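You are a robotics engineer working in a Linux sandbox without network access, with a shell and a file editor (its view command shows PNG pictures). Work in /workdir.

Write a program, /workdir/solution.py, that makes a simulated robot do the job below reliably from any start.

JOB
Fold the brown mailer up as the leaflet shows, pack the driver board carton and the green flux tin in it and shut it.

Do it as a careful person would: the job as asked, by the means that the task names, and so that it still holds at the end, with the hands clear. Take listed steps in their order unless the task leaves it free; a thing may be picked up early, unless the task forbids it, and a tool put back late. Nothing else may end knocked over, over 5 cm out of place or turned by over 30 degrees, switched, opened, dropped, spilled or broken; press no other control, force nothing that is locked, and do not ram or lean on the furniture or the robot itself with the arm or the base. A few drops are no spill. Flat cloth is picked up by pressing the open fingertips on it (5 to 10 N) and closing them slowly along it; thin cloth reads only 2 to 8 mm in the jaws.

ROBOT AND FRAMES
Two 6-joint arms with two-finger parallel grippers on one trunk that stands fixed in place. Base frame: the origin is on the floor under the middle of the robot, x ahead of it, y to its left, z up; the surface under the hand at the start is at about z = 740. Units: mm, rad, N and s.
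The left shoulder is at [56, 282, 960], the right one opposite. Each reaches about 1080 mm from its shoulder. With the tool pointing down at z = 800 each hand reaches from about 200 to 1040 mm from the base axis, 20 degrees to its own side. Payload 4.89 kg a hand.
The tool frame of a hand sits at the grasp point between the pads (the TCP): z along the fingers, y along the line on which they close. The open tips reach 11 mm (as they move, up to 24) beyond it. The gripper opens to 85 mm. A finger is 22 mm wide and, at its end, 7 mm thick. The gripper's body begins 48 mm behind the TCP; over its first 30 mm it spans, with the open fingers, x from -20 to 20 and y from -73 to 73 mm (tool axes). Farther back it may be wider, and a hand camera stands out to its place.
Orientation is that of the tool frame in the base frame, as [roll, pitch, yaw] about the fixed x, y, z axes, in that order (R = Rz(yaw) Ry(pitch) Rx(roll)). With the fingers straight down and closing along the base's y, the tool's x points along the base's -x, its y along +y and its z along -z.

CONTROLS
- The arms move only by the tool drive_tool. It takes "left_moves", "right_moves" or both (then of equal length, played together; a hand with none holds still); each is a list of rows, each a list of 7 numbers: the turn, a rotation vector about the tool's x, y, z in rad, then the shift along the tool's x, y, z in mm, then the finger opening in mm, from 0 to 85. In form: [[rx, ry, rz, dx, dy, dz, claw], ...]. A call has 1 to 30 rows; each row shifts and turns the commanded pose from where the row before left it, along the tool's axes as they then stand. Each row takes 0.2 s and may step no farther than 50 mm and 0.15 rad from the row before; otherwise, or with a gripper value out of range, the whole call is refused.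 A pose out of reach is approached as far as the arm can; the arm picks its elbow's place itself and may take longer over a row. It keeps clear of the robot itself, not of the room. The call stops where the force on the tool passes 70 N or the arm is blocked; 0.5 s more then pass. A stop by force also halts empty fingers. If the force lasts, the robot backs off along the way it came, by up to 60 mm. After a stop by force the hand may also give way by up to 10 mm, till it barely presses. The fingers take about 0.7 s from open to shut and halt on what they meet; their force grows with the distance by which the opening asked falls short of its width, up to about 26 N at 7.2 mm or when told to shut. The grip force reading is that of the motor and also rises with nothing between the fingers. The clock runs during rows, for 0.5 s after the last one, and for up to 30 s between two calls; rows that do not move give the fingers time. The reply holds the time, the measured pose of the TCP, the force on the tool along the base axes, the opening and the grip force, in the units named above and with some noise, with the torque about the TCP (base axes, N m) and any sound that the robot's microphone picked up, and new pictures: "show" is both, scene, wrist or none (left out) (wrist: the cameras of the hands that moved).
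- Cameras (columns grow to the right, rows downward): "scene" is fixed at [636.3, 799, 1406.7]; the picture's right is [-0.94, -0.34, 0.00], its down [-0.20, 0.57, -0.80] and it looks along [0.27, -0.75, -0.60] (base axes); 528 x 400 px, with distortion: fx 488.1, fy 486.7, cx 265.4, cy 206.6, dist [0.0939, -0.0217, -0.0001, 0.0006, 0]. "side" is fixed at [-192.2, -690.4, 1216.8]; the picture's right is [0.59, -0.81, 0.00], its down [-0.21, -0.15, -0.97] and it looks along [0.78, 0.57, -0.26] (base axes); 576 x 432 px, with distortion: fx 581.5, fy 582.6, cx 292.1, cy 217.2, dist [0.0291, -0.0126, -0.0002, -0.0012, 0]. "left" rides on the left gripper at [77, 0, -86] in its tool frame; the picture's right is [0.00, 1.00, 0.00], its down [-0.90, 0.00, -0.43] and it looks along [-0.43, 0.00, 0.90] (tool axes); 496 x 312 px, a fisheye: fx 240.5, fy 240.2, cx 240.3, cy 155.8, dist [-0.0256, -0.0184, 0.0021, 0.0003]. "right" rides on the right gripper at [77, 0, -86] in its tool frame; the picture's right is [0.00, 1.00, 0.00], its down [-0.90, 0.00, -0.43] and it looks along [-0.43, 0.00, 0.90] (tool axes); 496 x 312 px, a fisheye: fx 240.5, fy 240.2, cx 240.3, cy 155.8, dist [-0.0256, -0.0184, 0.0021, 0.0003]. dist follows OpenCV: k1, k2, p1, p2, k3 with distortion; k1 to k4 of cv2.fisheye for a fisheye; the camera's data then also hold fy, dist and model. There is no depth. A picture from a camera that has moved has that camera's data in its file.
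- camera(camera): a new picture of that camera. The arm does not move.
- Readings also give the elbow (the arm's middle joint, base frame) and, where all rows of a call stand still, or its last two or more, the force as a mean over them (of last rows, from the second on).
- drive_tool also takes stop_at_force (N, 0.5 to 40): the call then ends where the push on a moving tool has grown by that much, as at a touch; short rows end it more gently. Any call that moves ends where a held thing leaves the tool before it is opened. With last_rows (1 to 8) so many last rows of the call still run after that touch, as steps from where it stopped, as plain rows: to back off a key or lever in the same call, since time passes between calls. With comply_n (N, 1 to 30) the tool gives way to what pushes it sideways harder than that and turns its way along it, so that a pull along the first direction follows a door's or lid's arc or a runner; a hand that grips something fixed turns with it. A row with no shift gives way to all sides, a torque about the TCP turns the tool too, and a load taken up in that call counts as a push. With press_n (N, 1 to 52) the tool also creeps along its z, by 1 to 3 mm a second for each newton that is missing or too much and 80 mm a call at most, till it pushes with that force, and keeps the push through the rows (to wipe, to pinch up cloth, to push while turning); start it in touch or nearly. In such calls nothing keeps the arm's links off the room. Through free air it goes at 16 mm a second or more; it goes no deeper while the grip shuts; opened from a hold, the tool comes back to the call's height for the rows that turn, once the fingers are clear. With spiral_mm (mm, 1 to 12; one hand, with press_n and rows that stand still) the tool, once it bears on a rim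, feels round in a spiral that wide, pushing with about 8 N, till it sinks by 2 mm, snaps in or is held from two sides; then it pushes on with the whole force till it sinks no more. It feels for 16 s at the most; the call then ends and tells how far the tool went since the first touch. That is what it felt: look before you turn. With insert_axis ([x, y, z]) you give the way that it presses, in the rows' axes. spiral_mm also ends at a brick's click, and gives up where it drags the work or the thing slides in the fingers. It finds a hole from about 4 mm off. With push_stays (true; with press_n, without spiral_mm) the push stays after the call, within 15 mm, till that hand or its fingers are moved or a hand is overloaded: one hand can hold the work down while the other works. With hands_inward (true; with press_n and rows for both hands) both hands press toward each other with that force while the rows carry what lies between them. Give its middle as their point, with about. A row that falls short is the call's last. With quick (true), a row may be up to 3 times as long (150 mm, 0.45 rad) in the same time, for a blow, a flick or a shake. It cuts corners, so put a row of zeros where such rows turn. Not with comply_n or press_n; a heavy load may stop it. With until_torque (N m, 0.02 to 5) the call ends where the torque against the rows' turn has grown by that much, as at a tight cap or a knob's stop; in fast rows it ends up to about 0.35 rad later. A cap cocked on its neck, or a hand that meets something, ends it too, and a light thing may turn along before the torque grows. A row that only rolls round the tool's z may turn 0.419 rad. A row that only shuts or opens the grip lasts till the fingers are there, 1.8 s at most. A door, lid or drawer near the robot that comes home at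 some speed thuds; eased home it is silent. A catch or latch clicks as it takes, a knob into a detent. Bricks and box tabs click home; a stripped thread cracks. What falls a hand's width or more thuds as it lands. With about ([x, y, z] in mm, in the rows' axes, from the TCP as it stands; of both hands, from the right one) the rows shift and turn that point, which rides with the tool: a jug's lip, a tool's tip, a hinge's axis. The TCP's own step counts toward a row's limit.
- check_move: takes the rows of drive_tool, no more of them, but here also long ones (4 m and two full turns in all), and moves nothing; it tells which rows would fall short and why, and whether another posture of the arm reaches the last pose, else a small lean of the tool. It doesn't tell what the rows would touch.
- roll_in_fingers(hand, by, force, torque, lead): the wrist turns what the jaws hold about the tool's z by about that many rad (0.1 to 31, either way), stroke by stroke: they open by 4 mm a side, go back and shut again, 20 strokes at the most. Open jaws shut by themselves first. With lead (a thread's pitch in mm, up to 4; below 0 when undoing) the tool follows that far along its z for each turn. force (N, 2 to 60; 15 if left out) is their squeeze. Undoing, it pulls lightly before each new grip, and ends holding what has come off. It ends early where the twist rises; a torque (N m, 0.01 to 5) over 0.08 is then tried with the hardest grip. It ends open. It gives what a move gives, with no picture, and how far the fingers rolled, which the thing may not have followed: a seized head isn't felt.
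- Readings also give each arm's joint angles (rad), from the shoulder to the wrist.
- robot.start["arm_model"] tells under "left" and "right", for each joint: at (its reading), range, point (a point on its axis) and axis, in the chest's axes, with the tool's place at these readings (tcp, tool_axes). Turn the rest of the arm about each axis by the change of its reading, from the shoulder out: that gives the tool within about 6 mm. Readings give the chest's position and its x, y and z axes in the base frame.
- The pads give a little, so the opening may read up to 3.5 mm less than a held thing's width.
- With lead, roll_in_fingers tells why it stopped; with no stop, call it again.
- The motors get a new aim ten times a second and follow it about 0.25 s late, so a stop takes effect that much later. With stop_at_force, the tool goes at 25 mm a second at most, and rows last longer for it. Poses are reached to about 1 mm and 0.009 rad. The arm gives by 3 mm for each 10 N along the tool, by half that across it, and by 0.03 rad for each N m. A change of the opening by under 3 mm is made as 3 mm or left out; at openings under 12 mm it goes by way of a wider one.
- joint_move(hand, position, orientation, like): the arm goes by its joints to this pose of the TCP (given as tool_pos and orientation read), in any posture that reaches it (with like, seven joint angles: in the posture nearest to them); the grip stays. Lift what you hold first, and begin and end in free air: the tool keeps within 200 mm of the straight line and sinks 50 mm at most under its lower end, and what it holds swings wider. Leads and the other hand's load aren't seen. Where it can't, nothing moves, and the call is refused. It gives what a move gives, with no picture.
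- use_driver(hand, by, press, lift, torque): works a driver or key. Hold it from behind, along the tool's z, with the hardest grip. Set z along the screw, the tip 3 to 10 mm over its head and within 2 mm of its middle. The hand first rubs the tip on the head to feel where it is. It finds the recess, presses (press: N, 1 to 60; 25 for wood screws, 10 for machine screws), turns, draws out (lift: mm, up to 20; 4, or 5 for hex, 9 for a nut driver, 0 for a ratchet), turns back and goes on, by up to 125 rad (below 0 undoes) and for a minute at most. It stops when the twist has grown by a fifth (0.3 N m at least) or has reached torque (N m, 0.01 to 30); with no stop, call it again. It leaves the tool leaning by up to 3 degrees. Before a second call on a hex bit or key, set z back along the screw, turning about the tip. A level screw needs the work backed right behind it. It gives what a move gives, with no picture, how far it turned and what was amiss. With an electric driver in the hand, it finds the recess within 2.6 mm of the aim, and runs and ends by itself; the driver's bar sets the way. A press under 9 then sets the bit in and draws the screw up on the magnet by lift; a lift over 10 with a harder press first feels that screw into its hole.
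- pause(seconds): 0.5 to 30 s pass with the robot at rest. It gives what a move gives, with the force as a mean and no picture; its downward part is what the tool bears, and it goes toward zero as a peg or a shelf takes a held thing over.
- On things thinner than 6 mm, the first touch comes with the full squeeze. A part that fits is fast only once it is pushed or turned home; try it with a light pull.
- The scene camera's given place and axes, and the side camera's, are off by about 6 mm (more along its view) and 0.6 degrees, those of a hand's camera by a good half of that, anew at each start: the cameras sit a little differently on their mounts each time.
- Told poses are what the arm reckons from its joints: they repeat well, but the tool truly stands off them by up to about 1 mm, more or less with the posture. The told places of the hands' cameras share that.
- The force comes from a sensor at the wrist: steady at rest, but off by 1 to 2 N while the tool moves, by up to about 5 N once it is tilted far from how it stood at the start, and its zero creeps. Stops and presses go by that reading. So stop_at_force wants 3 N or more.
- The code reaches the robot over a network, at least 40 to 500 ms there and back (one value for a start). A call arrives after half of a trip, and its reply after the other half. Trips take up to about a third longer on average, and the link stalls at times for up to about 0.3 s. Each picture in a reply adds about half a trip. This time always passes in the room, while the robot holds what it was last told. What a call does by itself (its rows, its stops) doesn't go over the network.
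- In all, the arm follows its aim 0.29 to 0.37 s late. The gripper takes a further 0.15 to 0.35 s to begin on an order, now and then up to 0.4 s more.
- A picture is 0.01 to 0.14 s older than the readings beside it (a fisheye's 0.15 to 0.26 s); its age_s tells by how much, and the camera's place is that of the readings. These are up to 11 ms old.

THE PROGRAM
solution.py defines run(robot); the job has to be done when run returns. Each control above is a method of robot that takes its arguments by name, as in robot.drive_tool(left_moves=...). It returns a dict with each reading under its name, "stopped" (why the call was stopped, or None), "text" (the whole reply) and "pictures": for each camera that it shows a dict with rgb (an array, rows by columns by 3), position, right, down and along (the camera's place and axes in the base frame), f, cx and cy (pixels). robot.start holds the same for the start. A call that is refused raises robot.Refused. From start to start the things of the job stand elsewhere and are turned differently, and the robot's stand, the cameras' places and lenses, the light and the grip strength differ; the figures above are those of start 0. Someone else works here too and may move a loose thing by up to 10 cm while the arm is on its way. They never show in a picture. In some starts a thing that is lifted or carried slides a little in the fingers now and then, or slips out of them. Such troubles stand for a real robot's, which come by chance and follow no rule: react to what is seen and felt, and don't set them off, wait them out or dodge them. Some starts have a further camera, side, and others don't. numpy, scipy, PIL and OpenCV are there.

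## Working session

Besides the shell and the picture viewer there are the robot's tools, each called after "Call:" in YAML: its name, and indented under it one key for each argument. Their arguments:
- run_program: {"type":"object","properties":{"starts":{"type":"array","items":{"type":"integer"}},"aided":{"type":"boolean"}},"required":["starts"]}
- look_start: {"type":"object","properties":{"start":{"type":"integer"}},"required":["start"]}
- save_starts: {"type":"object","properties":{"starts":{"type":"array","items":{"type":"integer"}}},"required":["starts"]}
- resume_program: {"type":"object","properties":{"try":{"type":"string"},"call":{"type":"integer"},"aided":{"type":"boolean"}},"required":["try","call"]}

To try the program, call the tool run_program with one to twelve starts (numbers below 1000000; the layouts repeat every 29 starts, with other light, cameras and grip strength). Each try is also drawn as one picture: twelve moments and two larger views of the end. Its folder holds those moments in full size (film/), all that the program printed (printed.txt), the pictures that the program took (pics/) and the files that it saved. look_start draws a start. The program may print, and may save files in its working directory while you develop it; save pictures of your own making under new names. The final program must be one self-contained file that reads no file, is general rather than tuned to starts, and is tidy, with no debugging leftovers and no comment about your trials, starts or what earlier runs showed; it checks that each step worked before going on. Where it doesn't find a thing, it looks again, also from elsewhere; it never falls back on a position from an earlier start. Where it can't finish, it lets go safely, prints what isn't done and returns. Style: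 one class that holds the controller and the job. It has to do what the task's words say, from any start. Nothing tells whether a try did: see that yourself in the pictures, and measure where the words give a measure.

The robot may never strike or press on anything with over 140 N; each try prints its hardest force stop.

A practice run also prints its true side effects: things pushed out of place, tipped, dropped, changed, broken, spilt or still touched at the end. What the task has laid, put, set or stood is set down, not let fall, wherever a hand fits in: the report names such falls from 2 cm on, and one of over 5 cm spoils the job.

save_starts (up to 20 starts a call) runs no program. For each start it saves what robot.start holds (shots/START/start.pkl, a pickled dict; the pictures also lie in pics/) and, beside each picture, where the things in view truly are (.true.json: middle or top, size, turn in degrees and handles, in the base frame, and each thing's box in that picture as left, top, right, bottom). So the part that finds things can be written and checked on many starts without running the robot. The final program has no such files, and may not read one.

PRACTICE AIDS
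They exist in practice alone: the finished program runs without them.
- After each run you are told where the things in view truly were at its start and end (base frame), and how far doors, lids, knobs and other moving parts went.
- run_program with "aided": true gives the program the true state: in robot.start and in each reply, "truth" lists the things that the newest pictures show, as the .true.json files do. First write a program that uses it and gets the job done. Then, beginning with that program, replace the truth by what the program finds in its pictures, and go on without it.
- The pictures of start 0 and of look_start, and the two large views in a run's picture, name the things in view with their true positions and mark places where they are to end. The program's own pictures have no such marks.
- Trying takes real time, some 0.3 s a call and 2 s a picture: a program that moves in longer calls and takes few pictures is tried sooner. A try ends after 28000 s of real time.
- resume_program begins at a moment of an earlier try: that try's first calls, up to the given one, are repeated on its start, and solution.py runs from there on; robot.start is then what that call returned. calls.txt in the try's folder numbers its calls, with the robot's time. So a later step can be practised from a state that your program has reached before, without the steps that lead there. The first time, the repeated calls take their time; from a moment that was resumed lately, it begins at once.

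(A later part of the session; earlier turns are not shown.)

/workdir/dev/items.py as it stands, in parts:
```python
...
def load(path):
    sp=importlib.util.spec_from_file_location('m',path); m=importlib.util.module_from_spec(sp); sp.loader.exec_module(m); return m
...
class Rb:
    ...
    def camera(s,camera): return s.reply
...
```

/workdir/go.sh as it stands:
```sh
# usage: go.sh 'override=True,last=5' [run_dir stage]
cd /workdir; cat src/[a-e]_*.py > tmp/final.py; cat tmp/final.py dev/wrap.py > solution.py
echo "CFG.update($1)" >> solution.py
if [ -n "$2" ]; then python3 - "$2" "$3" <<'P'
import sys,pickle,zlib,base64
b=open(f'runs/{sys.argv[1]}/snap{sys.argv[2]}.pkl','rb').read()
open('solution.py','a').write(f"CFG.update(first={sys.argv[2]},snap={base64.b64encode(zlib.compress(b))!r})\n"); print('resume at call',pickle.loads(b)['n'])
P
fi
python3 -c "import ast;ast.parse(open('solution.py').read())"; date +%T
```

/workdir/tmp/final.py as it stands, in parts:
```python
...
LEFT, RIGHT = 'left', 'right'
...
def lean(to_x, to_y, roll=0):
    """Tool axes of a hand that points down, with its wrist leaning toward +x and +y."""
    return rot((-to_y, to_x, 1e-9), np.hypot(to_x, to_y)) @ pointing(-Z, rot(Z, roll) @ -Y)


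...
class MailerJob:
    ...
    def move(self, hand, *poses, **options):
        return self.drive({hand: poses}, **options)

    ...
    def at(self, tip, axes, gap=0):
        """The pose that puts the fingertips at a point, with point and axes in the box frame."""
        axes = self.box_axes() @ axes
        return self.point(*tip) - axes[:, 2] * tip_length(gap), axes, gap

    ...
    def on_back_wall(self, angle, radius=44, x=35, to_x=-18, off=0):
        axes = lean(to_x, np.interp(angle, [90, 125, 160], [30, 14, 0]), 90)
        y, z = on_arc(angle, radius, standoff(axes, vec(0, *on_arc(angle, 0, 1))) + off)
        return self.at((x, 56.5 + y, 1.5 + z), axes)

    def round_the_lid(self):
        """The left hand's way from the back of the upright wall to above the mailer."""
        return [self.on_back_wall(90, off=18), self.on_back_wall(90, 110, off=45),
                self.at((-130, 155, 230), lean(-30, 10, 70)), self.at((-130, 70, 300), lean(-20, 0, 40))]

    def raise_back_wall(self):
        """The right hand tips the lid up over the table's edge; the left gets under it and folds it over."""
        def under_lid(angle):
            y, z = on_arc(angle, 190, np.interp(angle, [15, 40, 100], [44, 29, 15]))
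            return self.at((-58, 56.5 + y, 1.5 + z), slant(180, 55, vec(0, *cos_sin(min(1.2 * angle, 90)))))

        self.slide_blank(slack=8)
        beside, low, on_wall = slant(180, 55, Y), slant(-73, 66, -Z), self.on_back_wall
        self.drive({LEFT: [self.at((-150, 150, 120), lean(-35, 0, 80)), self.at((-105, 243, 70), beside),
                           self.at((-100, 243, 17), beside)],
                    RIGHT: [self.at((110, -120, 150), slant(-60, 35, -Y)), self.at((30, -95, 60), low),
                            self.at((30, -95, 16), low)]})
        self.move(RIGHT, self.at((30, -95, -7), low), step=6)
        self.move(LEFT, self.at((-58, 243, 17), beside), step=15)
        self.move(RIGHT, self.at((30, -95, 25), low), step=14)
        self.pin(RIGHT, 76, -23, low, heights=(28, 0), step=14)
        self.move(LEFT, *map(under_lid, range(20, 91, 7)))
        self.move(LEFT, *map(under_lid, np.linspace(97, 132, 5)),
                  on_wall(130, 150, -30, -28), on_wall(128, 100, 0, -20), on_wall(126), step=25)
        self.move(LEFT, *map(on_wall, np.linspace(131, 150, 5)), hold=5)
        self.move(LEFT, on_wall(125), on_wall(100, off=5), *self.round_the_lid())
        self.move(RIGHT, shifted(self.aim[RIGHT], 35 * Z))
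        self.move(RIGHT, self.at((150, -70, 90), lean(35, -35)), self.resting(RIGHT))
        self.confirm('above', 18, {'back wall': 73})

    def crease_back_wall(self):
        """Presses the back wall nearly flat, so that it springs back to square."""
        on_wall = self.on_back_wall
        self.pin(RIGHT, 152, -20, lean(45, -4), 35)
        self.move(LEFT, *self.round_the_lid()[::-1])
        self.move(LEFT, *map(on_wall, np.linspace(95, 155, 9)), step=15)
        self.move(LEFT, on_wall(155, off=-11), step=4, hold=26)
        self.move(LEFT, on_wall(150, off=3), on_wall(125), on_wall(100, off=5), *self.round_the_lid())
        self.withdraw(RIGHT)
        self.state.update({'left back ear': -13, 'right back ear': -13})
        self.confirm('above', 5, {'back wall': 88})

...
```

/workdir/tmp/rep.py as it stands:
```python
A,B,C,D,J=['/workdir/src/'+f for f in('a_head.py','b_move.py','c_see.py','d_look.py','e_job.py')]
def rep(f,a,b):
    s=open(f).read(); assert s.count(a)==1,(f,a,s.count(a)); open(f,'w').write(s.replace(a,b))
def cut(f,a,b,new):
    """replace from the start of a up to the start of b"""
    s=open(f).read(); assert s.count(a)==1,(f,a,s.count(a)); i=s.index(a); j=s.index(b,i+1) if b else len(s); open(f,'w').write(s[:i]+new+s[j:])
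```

```bash
cd /workdir && cat > solution.py <<'P'
import numpy as np
def run(robot):
    s=robot.start
    print(s['text'][:1500])
    for c in ('scene','left','right'): robot.camera(camera=c)
    r=robot.camera(camera='scene')
    for t in r.get('truth') or []:
        if any(k in t['name'] for k in ('back','lid','flap','leaflet')) or t['name']=='brown mailer': print(t['name'],t.get('centre'),t.get('now'),t.get('yaw'))
P
```

```text
(no output)
```

Call:
resume_program:
  try: "059_start4011"
  call: 68
  aided: true

```text
start 4011: the program ran to its end; ended at 155 s after 4 calls; force stops 1, the hardest at 70 N; side effects: mailer right roll is still touched; mailer flap is still touched; mailer right inner is still touched; picture: runs/060_start4011/film.png
truly, at the start (base frame, mm): brown mailer middle [754.0, 293.0, 741.0], turned -96.0 degrees; driver board carton middle [935.0, 95.0, 748.0], turned 23.0 degrees; brown mailer inside top [758.0, 293.0, 743.0], turned -96.0 degrees; green flux tin middle [1008.0, -11.0, 748.0], turned 32.0 degrees; duster middle [749.0, -226.0, 757.0], its own corners [[815.0, -136.0, 741.0], [849.0, -231.0, 746.0], [680.0, -238.0, 749.0], [695.0, -149.0, 741.0]], 25% lying open; brown mailer left front ear middle [683.0, 417.0, 741.0], turned to -0.0 degrees (shut 90.0, open 0.0); brown mailer front wall middle [669.0, 303.0, 741.0], turned to 0.0 degrees (shut 90.0, open 0.0); brown mailer right inner wall middle [734.0, 108.0, 741.0], turned to 0.0 degrees (shut 90.0, open 0.0); brown mailer right front ear middle [658.0, 188.0, 741.0], turned to -0.0 degrees (shut 90.0, open 0.0); brown mailer right wall top middle [738.0, 140.0, 741.0], turned to 0.0 degrees (shut 90.0, open 0.0); brown mailer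 left outer wall middle [767.0, 415.0, 741.0], turned to -0.0 degrees (shut 90.0, open 0.0); brown mailer left wall top middle [771.0, 447.0, 741.0], turned to 0.0 degrees (shut 90.0, open 0.0); brown mailer right outer wall middle [741.0, 172.0, 741.0], turned to -0.0 degrees (shut 90.0, open 0.0); brown mailer left inner wall middle [774.0, 479.0, 741.0], turned to 0.0 degrees (shut 90.0, open 0.0)
truly, at the end (base frame, mm): brown mailer middle [677.0, 195.0, 742.0], turned -92.0 degrees; driver board carton middle [892.0, -91.0, 748.0], turned 22.0 degrees; brown mailer inside top [681.0, 195.0, 743.0], turned -92.0 degrees; green flux tin middle [1008.0, -11.0, 748.0], turned 32.0 degrees; brown mailer right inner wall middle [671.0, 8.0, 741.0], turned to 0.8 degrees (shut 90.0, open 0.0); brown mailer right wall top middle [672.0, 40.0, 742.0], turned to -0.9 degrees (shut 90.0, open 0.0); brown mailer tuck flap middle [796.0, 191.0, 924.0], turned to 1.3 degrees (shut 90.0, open 0.0); brown mailer right outer wall middle [673.0, 72.0, 742.0], turned to 0.1 degrees (shut 90.0, open 0.0); brown mailer right front ear middle [589.0, 83.0, 741.0], turned to 0.0 degrees (shut 90.0, open 0.0); brown mailer lid middle [771.0, 192.0, 848.0], turned to 1.2 degrees (shut 90.0, open 0.0); brown mailer right back ear middle [740.0, 78.0, 767.0], turned to -1.1 degrees (shut 90.0, open 0.0); brown mailer left lid wing middle [774.0, 295.0, 849.0], turned to 0.1 degrees (shut 90.0, open 0.0); brown mailer right lid wing middle [768.0, 89.0, 849.0], turned to 0.0 degrees (shut 90.0, open 0.0); brown mailer back wall middle [743.0, 193.0, 769.0], turned to 70.2 degrees (shut 90.0, open 0.0); brown mailer front wall middle [592.0, 197.0, 741.0], turned to -1.5 degrees (shut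 90.0, open 0.0); brown mailer left back ear middle [747.0, 308.0, 767.0], turned to -1.1 degrees (shut 90.0, open 0.0)
truly, parts that move: brown mailer left front ear turns from 90 (shut) to 0 (open) degrees: -0 at the start, -0 to 0.1 on the way, 0.1 at the end; brown mailer front wall turns from 90 (shut) to 0 (open) degrees: 0 at the start, -2.2 to 0.1 on the way, -1.5 at the end; brown mailer right inner wall turns from 90 (shut) to 0 (open) degrees: 0 at the start, 0 to 1 on the way, 0.8 at the end; brown mailer right front ear turns from 90 (shut) to 0 (open) degrees: -0 at the start, -0 to -0 on the way, 0 at the end; brown mailer right wall top turns from 90 (shut) to 0 (open) degrees: 0 at the start, -1.1 to 0.1 on the way, -0.9 at the end; brown mailer left outer wall turns from 90 (shut) to 0 (open) degrees: -0 at the start, -0 to -0 on the way, 0 at the end; brown mailer left wall top turns from 90 (shut) to 0 (open) degrees: 0 at the start, 0 to 0.1 on the way, 0.1 at the end; brown mailer right outer wall turns from 90 (shut) to 0 (open) degrees: -0 at the start, -0.1 to 0.2 on the way, 0.1 at the end
clock: 154.4
left_tool_pos: [819.9, 236.5, 928.0]
left_orientation: [2.836, -0.44, -1.705]
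left_ft_force: [0.4, -1.5, 2.5]
left_moment: [0.32, 0.04, -0.17]
left_finger_gap: 9.9
left_grasp_force: 0.6
left_joint angles: [-0.045, 0.997, 0.0, 0.614, 1.206, 1.218, 1.25]
left_elbow: [416.9, 428.9, 1191.0]
right_tool_pos: [649.6, 24.3, 764.0]
right_orientation: [2.335, 0.068, 3.08]
right_ft_force: [-2.0, -1.0, 2.0]
right_moment: [0.26, 0.14, 0.15]
right_finger_gap: 0.0
right_grasp_force: 33.6
right_joint angles: [0.23, 0.866, 0.0, 1.749, 2.964, 0.826, 0.4]
right_elbow: [373.0, -339.9, 1236.1]
left joints allow a turn about the tool's z of: [4.189, -1.745]
chest position: [-0.4, 0.3, 960.1]
chest axes: [[1.0, -0.0001, 0.0003], [0.0001, 1.0, -0.0002], [-0.0003, 0.0002, 1.0]]
stops so far: 1, the hardest at 70 N
stopped in row 17 (left hand): the force on the tool passed its limit at 70 N (the readings are from after the stop); the commanded pose is now the measured one
brown mailer [677.0, 195.0, 742.0] None -92.0
brown mailer tuck flap [796.0, 191.0, 924.0] 1.3 None
brown mailer lid [771.0, 192.0, 848.0] 1.2 None
brown mailer right back ear [740.0, 78.0, 767.0] -1.1 None
brown mailer left lid wing [774.0, 295.0, 849.0] 0.1 None
brown mailer right lid wing [768.0, 89.0, 849.0] 0.0 None
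brown mailer back wall [743.0, 193.0, 769.0] 70.2 None
brown mailer left back ear [747.0, 308.0, 767.0] -1.1 None
```

```bash
cd /workdir && cat > solution.py <<'P'
def run(robot):
    s=robot.start
    for c in ('scene','right'):
        r=robot.camera(camera=c)
        print(c,[(t['centre'],t['tilt']) for t in r.get('truth') or [] if 'flux tin' in t['name']])
    print({k:s[k] for k in s if k.endswith(('tool_pos','gap','ft_force'))},s.get('stopped'))
P
python3 - <<'P'
import cv2,glob,numpy as np
rows=[]
for s,ns in ((4021,(8,11,26,29,46,49)),(4015,(190,193,210,213))):
    pics=[f for f in sorted(glob.glob(f'/workdir/runs/059_start{s}/pics/*.png')) if '000_' not in f]
    cams=[int(l.split()[0]) for l in open(f'/workdir/runs/059_start{s}/calls.txt') if 'camera' in l]
    a=dict(zip(cams,pics))
    for n in ns:
        im=cv2.imread(a[n])[:260,60:420].copy(); cv2.putText(im,f'{s} call {n}',(4,16),0,0.55,(0,255,255),2); rows.append(im)
rows+=[rows[0]*0]*2
cv2.imwrite('/workdir/tmp/m.png',np.vstack([np.hstack(rows[i:i+4]) for i in (0,4,8)]))
P
```

```text
(no output)
```

Call:
resume_program:
  try: "059_start4021"
  call: 12
  aided: true

```text
start 4021: the program ran to its end; ended at 21 s after 2 calls; force stops 0; side effects: none; picture: runs/061_start4021/film.png
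truly, at the start (base frame, mm): brown mailer middle [783.0, 170.0, 741.0], turned -156.0 degrees; driver board carton middle [713.0, -127.0, 748.0], turned 137.0 degrees; brown mailer inside top [784.0, 166.0, 743.0], turned -156.0 degrees; green flux tin middle [641.0, -27.0, 748.0], turned -12.0 degrees; brown mailer right front ear middle [644.0, 201.0, 741.0], turned to -0.0 degrees (shut 90.0, open 0.0); brown mailer front wall middle [748.0, 248.0, 741.0], turned to 0.0 degrees (shut 90.0, open 0.0); brown mailer right wall top middle [641.0, 108.0, 741.0], turned to -0.0 degrees (shut 90.0, open 0.0); brown mailer right outer wall middle [670.0, 120.0, 741.0], turned to -0.0 degrees (shut 90.0, open 0.0); brown mailer right inner wall middle [612.0, 95.0, 741.0], turned to -0.0 degrees (shut 90.0, open 0.0); duster middle [749.0, -276.0, 757.0], its own corners [[815.0, -186.0, 741.0], [849.0, -281.0, 746.0], [680.0, -288.0, 749.0], [695.0, -199.0, 741.0]], 25% lying open; brown mailer right back ear middle [711.0, 46.0, 741.0], turned to 0.0 degrees (shut 90.0, open 0.0); brown mailer right lid wing middle [756.0, -28.0, 741.0], turned to 0.0 degrees (shut 90.0, open 0.0); brown mailer left front ear middle [854.0, 293.0, 741.0], turned to -0.0 degrees (shut 90.0, open 0.0); brown mailer back wall middle [817.0, 91.0, 741.0], turned to -0.0 degrees (shut 90.0, open 0.0)
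truly, at the end (base frame, mm): brown mailer middle [783.0, 170.0, 741.0], turned -156.0 degrees; driver board carton middle [713.0, -127.0, 748.0], turned 137.0 degrees; brown mailer inside top [784.0, 166.0, 743.0], turned -156.0 degrees; green flux tin middle [672.0, -26.0, 748.0], turned -8.0 degrees; brown mailer right back ear middle [711.0, 46.0, 741.0], turned to 0.0 degrees (shut 90.0, open 0.0); brown mailer right lid wing middle [756.0, -28.0, 741.0], turned to 0.0 degrees (shut 90.0, open 0.0); brown mailer right inner wall middle [612.0, 95.0, 741.0], turned to -0.0 degrees (shut 90.0, open 0.0); brown mailer right wall top middle [641.0, 108.0, 741.0], turned to -0.0 degrees (shut 90.0, open 0.0); brown mailer right outer wall middle [670.0, 120.0, 741.0], turned to -0.0 degrees (shut 90.0, open 0.0); brown mailer back wall middle [817.0, 91.0, 741.0], turned to -0.0 degrees (shut 90.0, open 0.0); brown mailer lid middle [851.0, 14.0, 741.0], turned to -0.0 degrees (shut 90.0, open 0.0); brown mailer right front ear middle [644.0, 201.0, 741.0], turned to -0.0 degrees (shut 90.0, open 0.0); brown mailer tuck flap middle [883.0, -59.0, 741.0], turned to -0.0 degrees (shut 90.0, open 0.0); duster middle [749.0, -276.0, 757.0], its own corners [[815.0, -186.0, 741.0], [849.0, -281.0, 746.0], [680.0, -288.0, 749.0], [695.0, -199.0, 741.0]], 25% lying open; brown mailer front wall middle [748.0, 248.0, 741.0], turned to 0.0 degrees (shut 90.0, open 0.0); brown mailer left lid wing middle [946.0, 55.0, 741.0], turned to 0.0 degrees (shut 90.0, open 0.0)
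truly, parts that move: brown mailer right front ear turns from 90 (shut) to 0 (open) degrees: -0 at the start, -0 to -0 on the way, -0 at the end; brown mailer front wall turns from 90 (shut) to 0 (open) degrees: 0 at the start, 0 to 0 on the way, 0 at the end; brown mailer right wall top turns from 90 (shut) to 0 (open) degrees: -0 at the start, -0 to -0 on the way, -0 at the end; brown mailer right outer wall turns from 90 (shut) to 0 (open) degrees: -0 at the start, -0 to -0 on the way, -0 at the end; brown mailer right inner wall turns from 90 (shut) to 0 (open) degrees: -0 at the start, -0 to -0 on the way, -0 at the end; brown mailer right back ear turns from 90 (shut) to 0 (open) degrees: 0 at the start, 0 to 0 on the way, 0 at the end; brown mailer right lid wing turns from 90 (shut) to 0 (open) degrees: 0 at the start, 0 to 0 on the way, 0 at the end; brown mailer left front ear turns from 90 (shut) to 0 (open) degrees: -0 at the start, -0 to -0 on the way, -0 at the end
scene [([672.0, -26.0, 748.0], 0)]
right [([672.0, -26.0, 748.0], 0)]
{'left_tool_pos': [560.3, 399.9, 909.6], 'left_ft_force': [-0.9, 0.1, -0.7], 'left_finger_gap': 0.0, 'right_tool_pos': [634.6, -28.9, 792.9], 'right_ft_force': [-1.7, 0.3, 0.4], 'right_finger_gap': 77.0} None
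```

View /workdir/tmp/m.png

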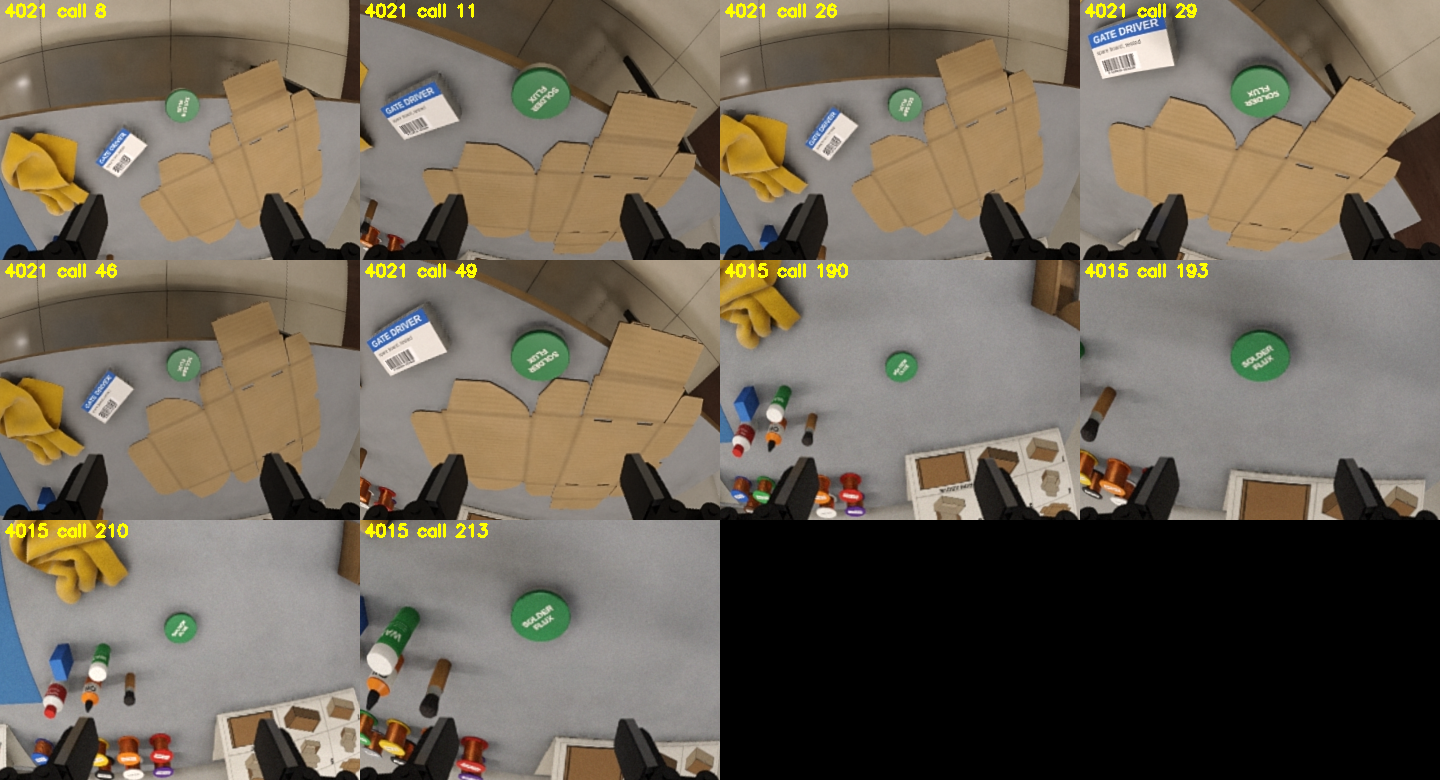

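```bash
cd /workdir && python3 - <<'P'
import sys; sys.path.insert(0,'tmp')
from rep import *
rep(J,"np.interp(angle, [90, 125, 160], [30, 14, 0]), 90)","np.interp(angle, [70, 90, 125, 160], [14, 30, 14, 0]), 90)")
cut(J,"    def round_the_lid(self):","    def raise_back_wall(self):",'''    def round_the_lid(self):
        """The left hand's way from above the mailer to behind the raised lid's corner."""
        return [self.at((-130, 70, 300), lean(-20, 0, 40)), self.at((-130, 170, 230), lean(-30, 10, 70))]

    def leave_back_wall(self):
        """Lets the back wall spring up, and takes the left hand away from behind it."""
        on_wall = self.on_back_wall
        self.move(LEFT, on_wall(150, off=3), on_wall(125), on_wall(100, off=5), on_wall(90, off=18),
                  on_wall(90, 110, off=45), *self.round_the_lid()[::-1])

''')
rep(J,"        self.move(LEFT, on_wall(125), on_wall(100, off=5), *self.round_the_lid())\n","        self.leave_back_wall()\n")
rep(J,"        self.move(LEFT, on_wall(150, off=3), on_wall(125), on_wall(100, off=5), *self.round_the_lid())\n","        self.leave_back_wall()\n")
rep(J,'''        """Presses the back wall nearly flat, so that it springs back to square."""
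''','''        """Presses the back wall nearly flat, so that it springs back to square.

        The fingertips first tip the lid forward, as the hand would catch on the flap's edge.
        """
''')
rep(J,"""        self.move(LEFT, *self.round_the_lid()[::-1])
        self.move(LEFT, *map(on_wall, np.linspace(95, 155, 9)), step=15)
""","""        self.move(LEFT, *self.round_the_lid(), on_wall(self.state['back wall'] - 2, 190, -40, -28, 22), step=30)
        self.move(LEFT, on_wall(105, 175, -30, -28), on_wall(105, 100, 0, -20), on_wall(105), step=25)
        self.move(LEFT, *map(on_wall, np.linspace(112, 155, 7)), step=15)
""")
P
./go.sh 'tol=3,last=4'; grep -n "def on_back_wall" -A58 tmp/final.py | tail -24
```

```text
23:04:46
930-        self.leave_back_wall()
931-        self.move(RIGHT, shifted(self.aim[RIGHT], 35 * Z))
932-        self.move(RIGHT, self.at((150, -70, 90), lean(35, -35)), self.resting(RIGHT))
933-        self.confirm('above', 18, {'back wall': 73})
934-
935-    def crease_back_wall(self):
936-        """Presses the back wall nearly flat, so that it springs back to square.
937-
938-        The fingertips first tip the lid forward, as the hand would catch on the flap's edge.
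939-        """
940-        on_wall = self.on_back_wall
941-        self.pin(RIGHT, 152, -20, lean(45, -4), 35)
942-        self.move(LEFT, *self.round_the_lid(), on_wall(self.state['back wall'] - 2, 190, -40, -28, 22), step=30)
943-        self.move(LEFT, on_wall(105, 175, -30, -28), on_wall(105, 100, 0, -20), on_wall(105), step=25)
944-        self.move(LEFT, *map(on_wall, np.linspace(112, 155, 7)), step=15)
945-        self.move(LEFT, on_wall(155, off=-11), step=4, hold=26)
946-        self.leave_back_wall()
947-        self.withdraw(RIGHT)
948-        self.state.update({'left back ear': -13, 'right back ear': -13})
949-        self.confirm('above', 5, {'back wall': 88})
950-
951-    def fold_front_wall(self):
952-        """The right hand comes up under the overhanging wall while the left holds the floor down."""
953-        def on_wall(angle, off=0):
```

Call:
run_program:
  starts: [4011,4007,4005]
  aided: true

```text
start 4011: the program ran to its end; ended at 203 s after 85 calls; force stops 0; side effects: none; picture: runs/062_start4011/film.png
truly, at the start (base frame, mm): brown mailer middle [754.0, 293.0, 741.0], turned -96.0 degrees; driver board carton middle [935.0, 95.0, 748.0], turned 23.0 degrees; brown mailer inside top [758.0, 293.0, 743.0], turned -96.0 degrees; green flux tin middle [1008.0, -11.0, 748.0], turned 32.0 degrees; duster middle [749.0, -226.0, 757.0], its own corners [[815.0, -136.0, 741.0], [849.0, -231.0, 746.0], [680.0, -238.0, 749.0], [695.0, -149.0, 741.0]], 25% lying open; brown mailer left front ear middle [683.0, 417.0, 741.0], turned to -0.0 degrees (shut 90.0, open 0.0); brown mailer front wall middle [669.0, 303.0, 741.0], turned to 0.0 degrees (shut 90.0, open 0.0); brown mailer right inner wall middle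 [734.0, 108.0, 741.0], turned to 0.0 degrees (shut 90.0, open 0.0); brown mailer right front ear middle [658.0, 188.0, 741.0], turned to -0.0 degrees (shut 90.0, open 0.0); brown mailer right wall top middle [738.0, 140.0, 741.0], turned to 0.0 degrees (shut 90.0, open 0.0); brown mailer left outer wall middle [767.0, 415.0, 741.0], turned to -0.0 degrees (shut 90.0, open 0.0); brown mailer left wall top middle [771.0, 447.0, 741.0], turned to 0.0 degrees (shut 90.0, open 0.0); brown mailer right outer wall middle [741.0, 172.0, 741.0], turned to -0.0 degrees (shut 90.0, open 0.0); brown mailer left inner wall middle [774.0, 479.0, 741.0], turned to 0.0 degrees (shut 90.0, open 0.0)
truly, at the end (base frame, mm): brown mailer middle [681.0, 194.0, 741.0], turned -89.0 degrees; driver board carton middle [893.0, -91.0, 748.0], turned 22.0 degrees; brown mailer inside top [685.0, 194.0, 743.0], turned -89.0 degrees; green flux tin middle [1008.0, -11.0, 748.0], turned 32.0 degrees; brown mailer tuck flap middle [742.0, 195.0, 935.0], turned to -0.1 degrees (shut 90.0, open 0.0); brown mailer right front ear middle [617.0, 79.0, 769.0], turned to -20.3 degrees (shut 90.0, open 0.0); brown mailer right lid wing middle [742.0, 92.0, 855.0], turned to 0.0 degrees (shut 90.0, open 0.0); brown mailer right inner wall middle [685.0, 7.0, 742.0], turned to 1.2 degrees (shut 90.0, open 0.0); brown mailer right wall top middle [684.0, 39.0, 742.0], turned to -1.3 degrees (shut 90.0, open 0.0); brown mailer right outer wall middle [683.0, 71.0, 742.0], turned to 0.2 degrees (shut 90.0, open 0.0); brown mailer right back ear middle [750.0, 82.0, 769.0], turned to -22.3 degrees (shut 90.0, open 0.0); brown mailer lid middle [740.0, 195.0, 854.0], turned to 0.4 degrees (shut 90.0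, open 0.0); brown mailer front wall middle [623.0, 193.0, 770.0], turned to 87.5 degrees (shut 90.0, open 0.0); brown mailer left lid wing middle [738.0, 298.0, 855.0], turned to 0.0 degrees (shut 90.0, open 0.0); brown mailer back wall middle [738.0, 195.0, 771.0], turned to 88.4 degrees (shut 90.0, open 0.0); duster middle [749.0, -226.0, 757.0], its own corners [[815.0, -136.0, 741.0], [849.0, -231.0, 746.0], [680.0, -238.0, 749.0], [695.0, -149.0, 741.0]], 25% lying open
truly, parts that move: brown mailer left front ear turns from 90 (shut) to 0 (open) degrees: -0 at the start, -44 to -0 on the way, -20.3 at the end; brown mailer front wall turns from 90 (shut) to 0 (open) degrees: 0 at the start, -2.3 to 150.8 on the way, 87.5 at the end; brown mailer right inner wall turns from 90 (shut) to 0 (open) degrees: 0 at the start, 0 to 1.8 on the way, 1.2 at the end; brown mailer right front ear turns from 90 (shut) to 0 (open) degrees: -0 at the start, -44 to -0 on the way, -20.3 at the end; brown mailer right wall top turns from 90 (shut) to 0 (open) degrees: 0 at the start, -1.6 to 0.1 on the way, -1.3 at the end; brown mailer left outer wall turns from 90 (shut) to 0 (open) degrees: -0 at the start, -0 to 0.1 on the way, 0.1 at the end; brown mailer left wall top turns from 90 (shut) to 0 (open) degrees: 0 at the start, 0 to 0.1 on the way, 0.1 at the end; brown mailer right outer wall turns from 90 (shut) to 0 (open) degrees: -0 at the start, -0.1 to 0.2 on the way, 0.2 at the end
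The mailer is folded, packed and shut.

start 4007: the program ran to its end; ended at 174 s after 66 calls; force stops 0; side effects: none; picture: runs/062_start4007/film.png
truly, at the start (base frame, mm): brown mailer middle [707.0, 183.0, 741.0], turned -65.0 degrees; driver board carton middle [731.0, -139.0, 748.0], turned 86.0 degrees; brown mailer inside top [710.0, 184.0, 743.0], turned -65.0 degrees; green flux tin middle [947.0, -32.0, 748.0], turned 142.0 degrees; duster middle [699.0, -276.0, 757.0], its own corners [[765.0, -186.0, 741.0], [799.0, -281.0, 746.0], [630.0, -288.0, 749.0], [645.0, -199.0, 741.0]], 25% lying open; brown mailer right front ear middle [678.0, 43.0, 741.0], turned to -0.0 degrees (shut 90.0, open 0.0); brown mailer left inner wall middle [629.0, 352.0, 741.0], turned to 0.0 degrees (shut 90.0, open 0.0); brown mailer left wall top middle [642.0, 323.0, 741.0], turned to 0.0 degrees (shut 90.0, open 0.0); brown mailer left back ear middle [735.0, 322.0, 741.0], turned to 0.0 degrees (shut 90.0, open 0.0); brown mailer left outer wall middle [656.0, 294.0, 741.0], turned to -0.0 degrees (shut 90.0, open 0.0); brown mailer left lid wing middle [818.0, 347.0, 741.0], turned to 0.0 degrees (shut 90.0, open 0.0); brown mailer left front ear middle [582.0, 252.0, 741.0], turned to -0.0 degrees (shut 90.0, open 0.0); brown mailer right inner wall middle [784.0, 13.0, 741.0], turned to 0.0 degrees (shut 90.0, open 0.0); brown mailer right wall top middle [771.0, 42.0, 741.0], turned to 0.0 degrees (shut 90.0, open 0.0); brown mailer front wall middle [629.0, 147.0, 741.0], turned to 0.0 degrees (shut 90.0, open 0.0); brown mailer right outer wall middle [758.0, 71.0, 741.0], turned to -0.0 degrees (shut 90.0, open 0.0)
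truly, at the end (base frame, mm): brown mailer middle [634.0, 190.0, 741.0], turned -89.0 degrees; driver board carton middle [731.0, -139.0, 748.0], turned 86.0 degrees; brown mailer inside top [638.0, 190.0, 743.0], turned -89.0 degrees; green flux tin middle [947.0, -32.0, 748.0], turned 142.0 degrees; brown mailer tuck flap middle [697.0, 190.0, 935.0], turned to 1.0 degrees (shut 90.0, open 0.0); brown mailer right front ear middle [568.0, 76.0, 769.0], turned to -22.7 degrees (shut 90.0, open 0.0); brown mailer right lid wing middle [696.0, 87.0, 855.0], turned to 0.0 degrees (shut 90.0, open 0.0); brown mailer right inner wall middle [636.0, 3.0, 742.0], turned to 0.9 degrees (shut 90.0, open 0.0); brown mailer right wall top middle [636.0, 35.0, 742.0], turned to -1.0 degrees (shut 90.0, open 0.0); brown mailer right outer wall middle [635.0, 67.0, 742.0], turned to 0.1 degrees (shut 90.0, open 0.0); brown mailer right back ear middle [702.0, 77.0, 769.0], turned to -20.2 degrees (shut 90.0, open 0.0); brown mailer lid middle [695.0, 190.0, 854.0], turned to 0.5 degrees (shut 90.0, open 0.0); brown mailer front wall middle [577.0, 189.0, 770.0], turned to 88.1 degrees (shut 90.0, open 0.0); brown mailer left lid wing middle [694.0, 294.0, 855.0], turned to 0.0 degrees (shut 90.0, open 0.0); brown mailer back wall middle [692.0, 190.0, 771.0], turned to 87.7 degrees (shut 90.0, open 0.0); brown mailer left front ear middle [566.0, 302.0, 769.0], turned to -22.7 degrees (shut 90.0, open 0.0)
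truly, parts that move: brown mailer right front ear turns from 90 (shut) to 0 (open) degrees: -0 at the start, -47.4 to 0.1 on the way, -22.7 at the end; brown mailer left inner wall turns from 90 (shut) to 0 (open) degrees: 0 at the start, 0 to 0 on the way, -0 at the end; brown mailer left wall top turns from 90 (shut) to 0 (open) degrees: 0 at the start, 0 to 0.3 on the way, 0.3 at the end; brown mailer left back ear turns from 90 (shut) to 0 (open) degrees: 0 at the start, -46.3 to 0.2 on the way, -20.2 at the end; brown mailer left outer wall turns from 90 (shut) to 0 (open) degrees: -0 at the start, -0 to 0.3 on the way, 0.3 at the end; brown mailer left lid wing turns from 90 (shut) to 0 (open) degrees: 0 at the start, 0 to 0 on the way, 0 at the end; brown mailer left front ear turns from 90 (shut) to 0 (open) degrees: -0 at the start, -47.4 to 0.1 on the way, -22.7 at the end; brown mailer right inner wall turns from 90 (shut) to 0 (open) degrees: 0 at the start, 0 to 1.6 on the way, 0.9 at the end
The mailer is folded, packed and shut.

start 4005: the program ran to its end; ended at 168 s after 66 calls; force stops 0; side effects: none; picture: runs/062_start4005/film.png
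truly, at the start (base frame, mm): brown mailer middle [785.0, 204.0, 741.0], turned -89.0 degrees; driver board carton middle [734.0, -98.0, 748.0], turned -85.0 degrees; brown mailer inside top [789.0, 204.0, 743.0], turned -89.0 degrees; green flux tin middle [921.0, -22.0, 748.0], turned -5.0 degrees; brown mailer left front ear middle [699.0, 318.0, 741.0], turned to -0.0 degrees (shut 90.0, open 0.0); duster middle [749.0, -226.0, 757.0], its own corners [[815.0, -136.0, 741.0], [849.0, -231.0, 746.0], [680.0, -238.0, 749.0], [695.0, -149.0, 741.0]], 25% lying open; brown mailer front wall middle [699.0, 204.0, 741.0], turned to 0.0 degrees (shut 90.0, open 0.0); brown mailer left outer wall middle [783.0, 327.0, 741.0], turned to -0.0 degrees (shut 90.0, open 0.0); brown mailer left wall top middle [783.0, 359.0, 741.0], turned to 0.0 degrees (shut 90.0, open 0.0); brown mailer left inner wall middle [783.0, 391.0, 741.0], turned to 0.0 degrees (shut 90.0, open 0.0); brown mailer left back ear middle [868.0, 320.0, 741.0], turned to 0.0 degrees (shut 90.0, open 0.0); brown mailer right front ear middle [702.0, 89.0, 741.0], turned to -0.0 degrees (shut 90.0, open 0.0); brown mailer back wall middle [870.0, 205.0, 741.0], turned to -0.0 degrees (shut 90.0, open 0.0); brown mailer right inner wall middle [787.0, 18.0, 741.0], turned to 0.0 degrees (shut 90.0, open 0.0); brown mailer right outer wall middle [786.0, 82.0, 741.0], turned to -0.0 degrees (shut 90.0, open 0.0); green wax stick middle [940.0, -190.0, 775.0], turned -90.0 degrees
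truly, at the end (base frame, mm): brown mailer middle [684.0, 193.0, 741.0], turned -89.0 degrees; driver board carton middle [734.0, -98.0, 748.0], turned -85.0 degrees; brown mailer inside top [688.0, 193.0, 743.0], turned -89.0 degrees; green flux tin middle [921.0, -22.0, 748.0], turned -5.0 degrees; brown mailer tuck flap middle [750.0, 195.0, 934.0], turned to 1.0 degrees (shut 90.0, open 0.0); brown mailer right front ear middle [620.0, 78.0, 769.0], turned to -21.6 degrees (shut 90.0, open 0.0); brown mailer right lid wing middle [749.0, 91.0, 855.0], turned to 0.1 degrees (shut 90.0, open 0.0); brown mailer right inner wall middle [688.0, 7.0, 742.0], turned to 1.0 degrees (shut 90.0, open 0.0); brown mailer right wall top middle [688.0, 38.0, 742.0], turned to -1.1 degrees (shut 90.0, open 0.0); brown mailer right outer wall middle [687.0, 71.0, 742.0], turned to 0.1 degrees (shut 90.0, open 0.0); brown mailer right back ear middle [752.0, 81.0, 769.0], turned to -16.9 degrees (shut 90.0, open 0.0); brown mailer lid middle [746.0, 195.0, 854.0], turned to 0.5 degrees (shut 90.0, open 0.0); brown mailer front wall middle [626.0, 192.0, 770.0], turned to 87.7 degrees (shut 90.0, open 0.0); brown mailer left lid wing middle [744.0, 298.0, 855.0], turned to 0.0 degrees (shut 90.0, open 0.0); brown mailer back wall middle [742.0, 195.0, 771.0], turned to 86.7 degrees (shut 90.0, open 0.0); duster middle [749.0, -226.0, 757.0], its own corners [[815.0, -136.0, 741.0], [849.0, -231.0, 746.0], [680.0, -238.0, 749.0], [695.0, -149.0, 741.0]], 25% lying open
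truly, parts that move: brown mailer left front ear turns from 90 (shut) to 0 (open) degrees: -0 at the start, -46.1 to -0 on the way, -21.6 at the end; brown mailer front wall turns from 90 (shut) to 0 (open) degrees: 0 at the start, -2.4 to 151.4 on the way, 87.7 at the end; brown mailer left outer wall turns from 90 (shut) to 0 (open) degrees: -0 at the start, -0 to 0.3 on the way, 0.3 at the end; brown mailer left wall top turns from 90 (shut) to 0 (open) degrees: 0 at the start, 0 to 0.1 on the way, 0.1 at the end; brown mailer left inner wall turns from 90 (shut) to 0 (open) degrees: 0 at the start, 0 to 0 on the way, 0 at the end; brown mailer left back ear turns from 90 (shut) to 0 (open) degrees: 0 at the start, -40.3 to 0 on the way, -16.9 at the end; brown mailer right front ear turns from 90 (shut) to 0 (open) degrees: -0 at the start, -46.1 to -0 on the way, -21.6 at the end; brown mailer back wall turns from 90 (shut) to 0 (open) degrees: -0 at the start, -0.7 to 151.8 on the way, 86.7 at the end
The mailer is folded, packed and shut.
```

```bash
cd /workdir && cp tmp/final_v4.py solution.py; for s in 4011 4005; do sed -n '/## 3 crease/,/## 4/p' runs/062_start$s/log.txt | cut -c1-170; done; python3 - <<'P'
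import pickle,glob,numpy as np
for pat in ('04[58]_*','050_*','062_*'):
    o=[]
    for f in sorted(glob.glob(f'/workdir/runs/{pat}/rec.pkl')):
        R=pickle.load(open(f,'rb'))
        r=[r for r in R if r['tag']=='fold_front_wall']
        if r: t=r[-1]['true']; o.append([t.get(k,np.nan) for k in('back wall','right back ear','left back ear','lid')])
    o=np.array(o); print(pat,len(o),'min',np.nanmin(o,0),'med',np.nanmedian(o,0),'max',np.nanmax(o,0))
P
```

```text
## 3 crease_back_wall call 65 143s
  66 146s pin:351 LF(-0 0 -1) R(152 -20 12)g0F(-0 0 -2) box(-2 1 1)0.6   
  67 147s pin:352 LF(-0 -0 -1) R(152 -20 7)g0F(-1 -2 22) box(-2 1 2)0.6   
  68 151s crease_back_wall:942 L(-40 153 169)g0F(2 -0 0) RF(-3 -3 33) box(-2 1 2)0.6   
  69 155s crease_back_wall:943 L(35 54 47)g0F(3 1 1) RF(-1 -4 34) box(-2 1 2)0.6 bw=104  
  70 157s crease_back_wall:944 L(34 24 33)g0F(0 9 12) RF(-1 -3 33) box(-3 -1 2)1.6 bw=140 lbe=-6 rbe=-6  
  71 164s crease_back_wall:945 L(34 17 24)g0F(-1 3 15) RF(-1 -3 34) box(-3 -2 2)1.6 bw=155 lbe=-50 rbe=-50  
  72 169s leave_back_wall:907 L(-130 71 300)g0F(1 -0 -0) RF(-1 -3 34) box(-3 -2 2)1.6 bw=90 lbe=-50 rbe=-22  
  73 170s withdraw:322 LF(1 -0 0) R(194 -25 57)g0F(-1 0 -3) box(-2 -2 2)1.6 bw=89 lbe=-50 rbe=-22  
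  74 172s withdraw:324 LF(1 -0 -0) R(190 -69 180)g0F(-0 1 -2) box(-2 -2 2)1.6 bw=89 lbe=-22 rbe=-22  
  75 175s look:562 L(0 -30 335)g85F(-1 0 -0) RF(-1 1 -2) box(-2 -2 2)1.6 lbe=-22 rbe=-22  
# look True 0.90 {'bw': 88} E=42 box(-2 1 2)0.7 lbe=-22 rbe=-22
## 4 fold_front_wall call 76 175s
## 3 crease_back_wall call 46 108s
  47 111s pin:351 LF(0 -0 -0) R(152 -20 13)g0F(-0 0 1) box(0 0 1)-0.4   
  48 113s pin:352 LF(1 0 -0) R(152 -19 6)g0F(1 -5 26) box(-1 0 2)-0.4   
  49 117s crease_back_wall:942 L(-39 158 168)g0F(-1 0 -0) RF(1 -6 35) box(-1 0 2)-0.4   
  50 122s crease_back_wall:943 L(35 55 47)g0F(-0 2 -0) RF(1 -6 35) box(-1 0 2)-0.4 bw=100  
  51 124s crease_back_wall:944 L(35 25 33)g0F(0 8 11) RF(0 -5 35) box(-1 -2 2)0.6 bw=140 lbe=-5 rbe=-5  
  52 130s crease_back_wall:945 L(35 19 25)g0F(-1 3 16) RF(0 -5 34) box(-1 -2 1)0.6 bw=152 lbe=-40 rbe=-40  
  53 135s leave_back_wall:907 L(-130 71 300)g0F(-0 -0 -0) RF(1 -4 35) box(-1 -2 2)0.6 bw=88 lbe=-40 rbe=-17  
  54 136s withdraw:322 LF(-0 0 -0) R(194 -23 57)g0F(-0 -0 0) box(0 -2 2)0.6 bw=88 lbe=-40 rbe=-17  
  55 138s withdraw:324 LF(-1 0 -0) R(190 -69 181)g0F(-0 1 0) box(0 -2 2)0.6 bw=88 lbe=-17 rbe=-17  
  56 142s look:562 L(1 -30 336)g85F(0 0 -0) RF(-0 -0 -0) box(0 -2 2)0.6 lbe=-17 rbe=-17  
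# look True 0.92 {'bw': 87} E=43 box(0 0 2)-0.0 lbe=-17
## 4 fold_front_wall call 57 142s
04[58]_* 21 min [ 82.6 -23.8 -23.8   0.7] med [ 86.4 -15.  -15.    0.9] max [ 88.9 -11.  -11.    1. ]
050_* 12 min [ 87.1 -26.9 -26.9   0.8] med [ 87.8  -19.95 -19.95   0.9 ] max [ 89.9 -18.  -18.    1. ]
062_* 3 min [ 86.7 -22.3 -22.3   0.4] med [ 87.7 -20.2 -20.2   0.5] max [ 88.4 -16.9 -16.9   0.5]
```

```bash
cd /workdir && ./go.sh 'tol=3' && cp tmp/final.py solution.py && cp tmp/final.py tmp/final_v5.py && awk 'length>120' solution.py | wc -l; grep -cE "open\(|pickle|truth|imwrite|CFG" solution.py; wc -l solution.py; ls runs | grep -c "start50"; python3 -c "print([n%29 for n in (5018,5019,5021,5023,5024,5025,5027,5028,5032,5033,5035,5037)])"
```

```text
23:13:47
0
0
1254 solution.py
0
[1, 2, 4, 6, 7, 8, 10, 11, 15, 16, 18, 20]
```

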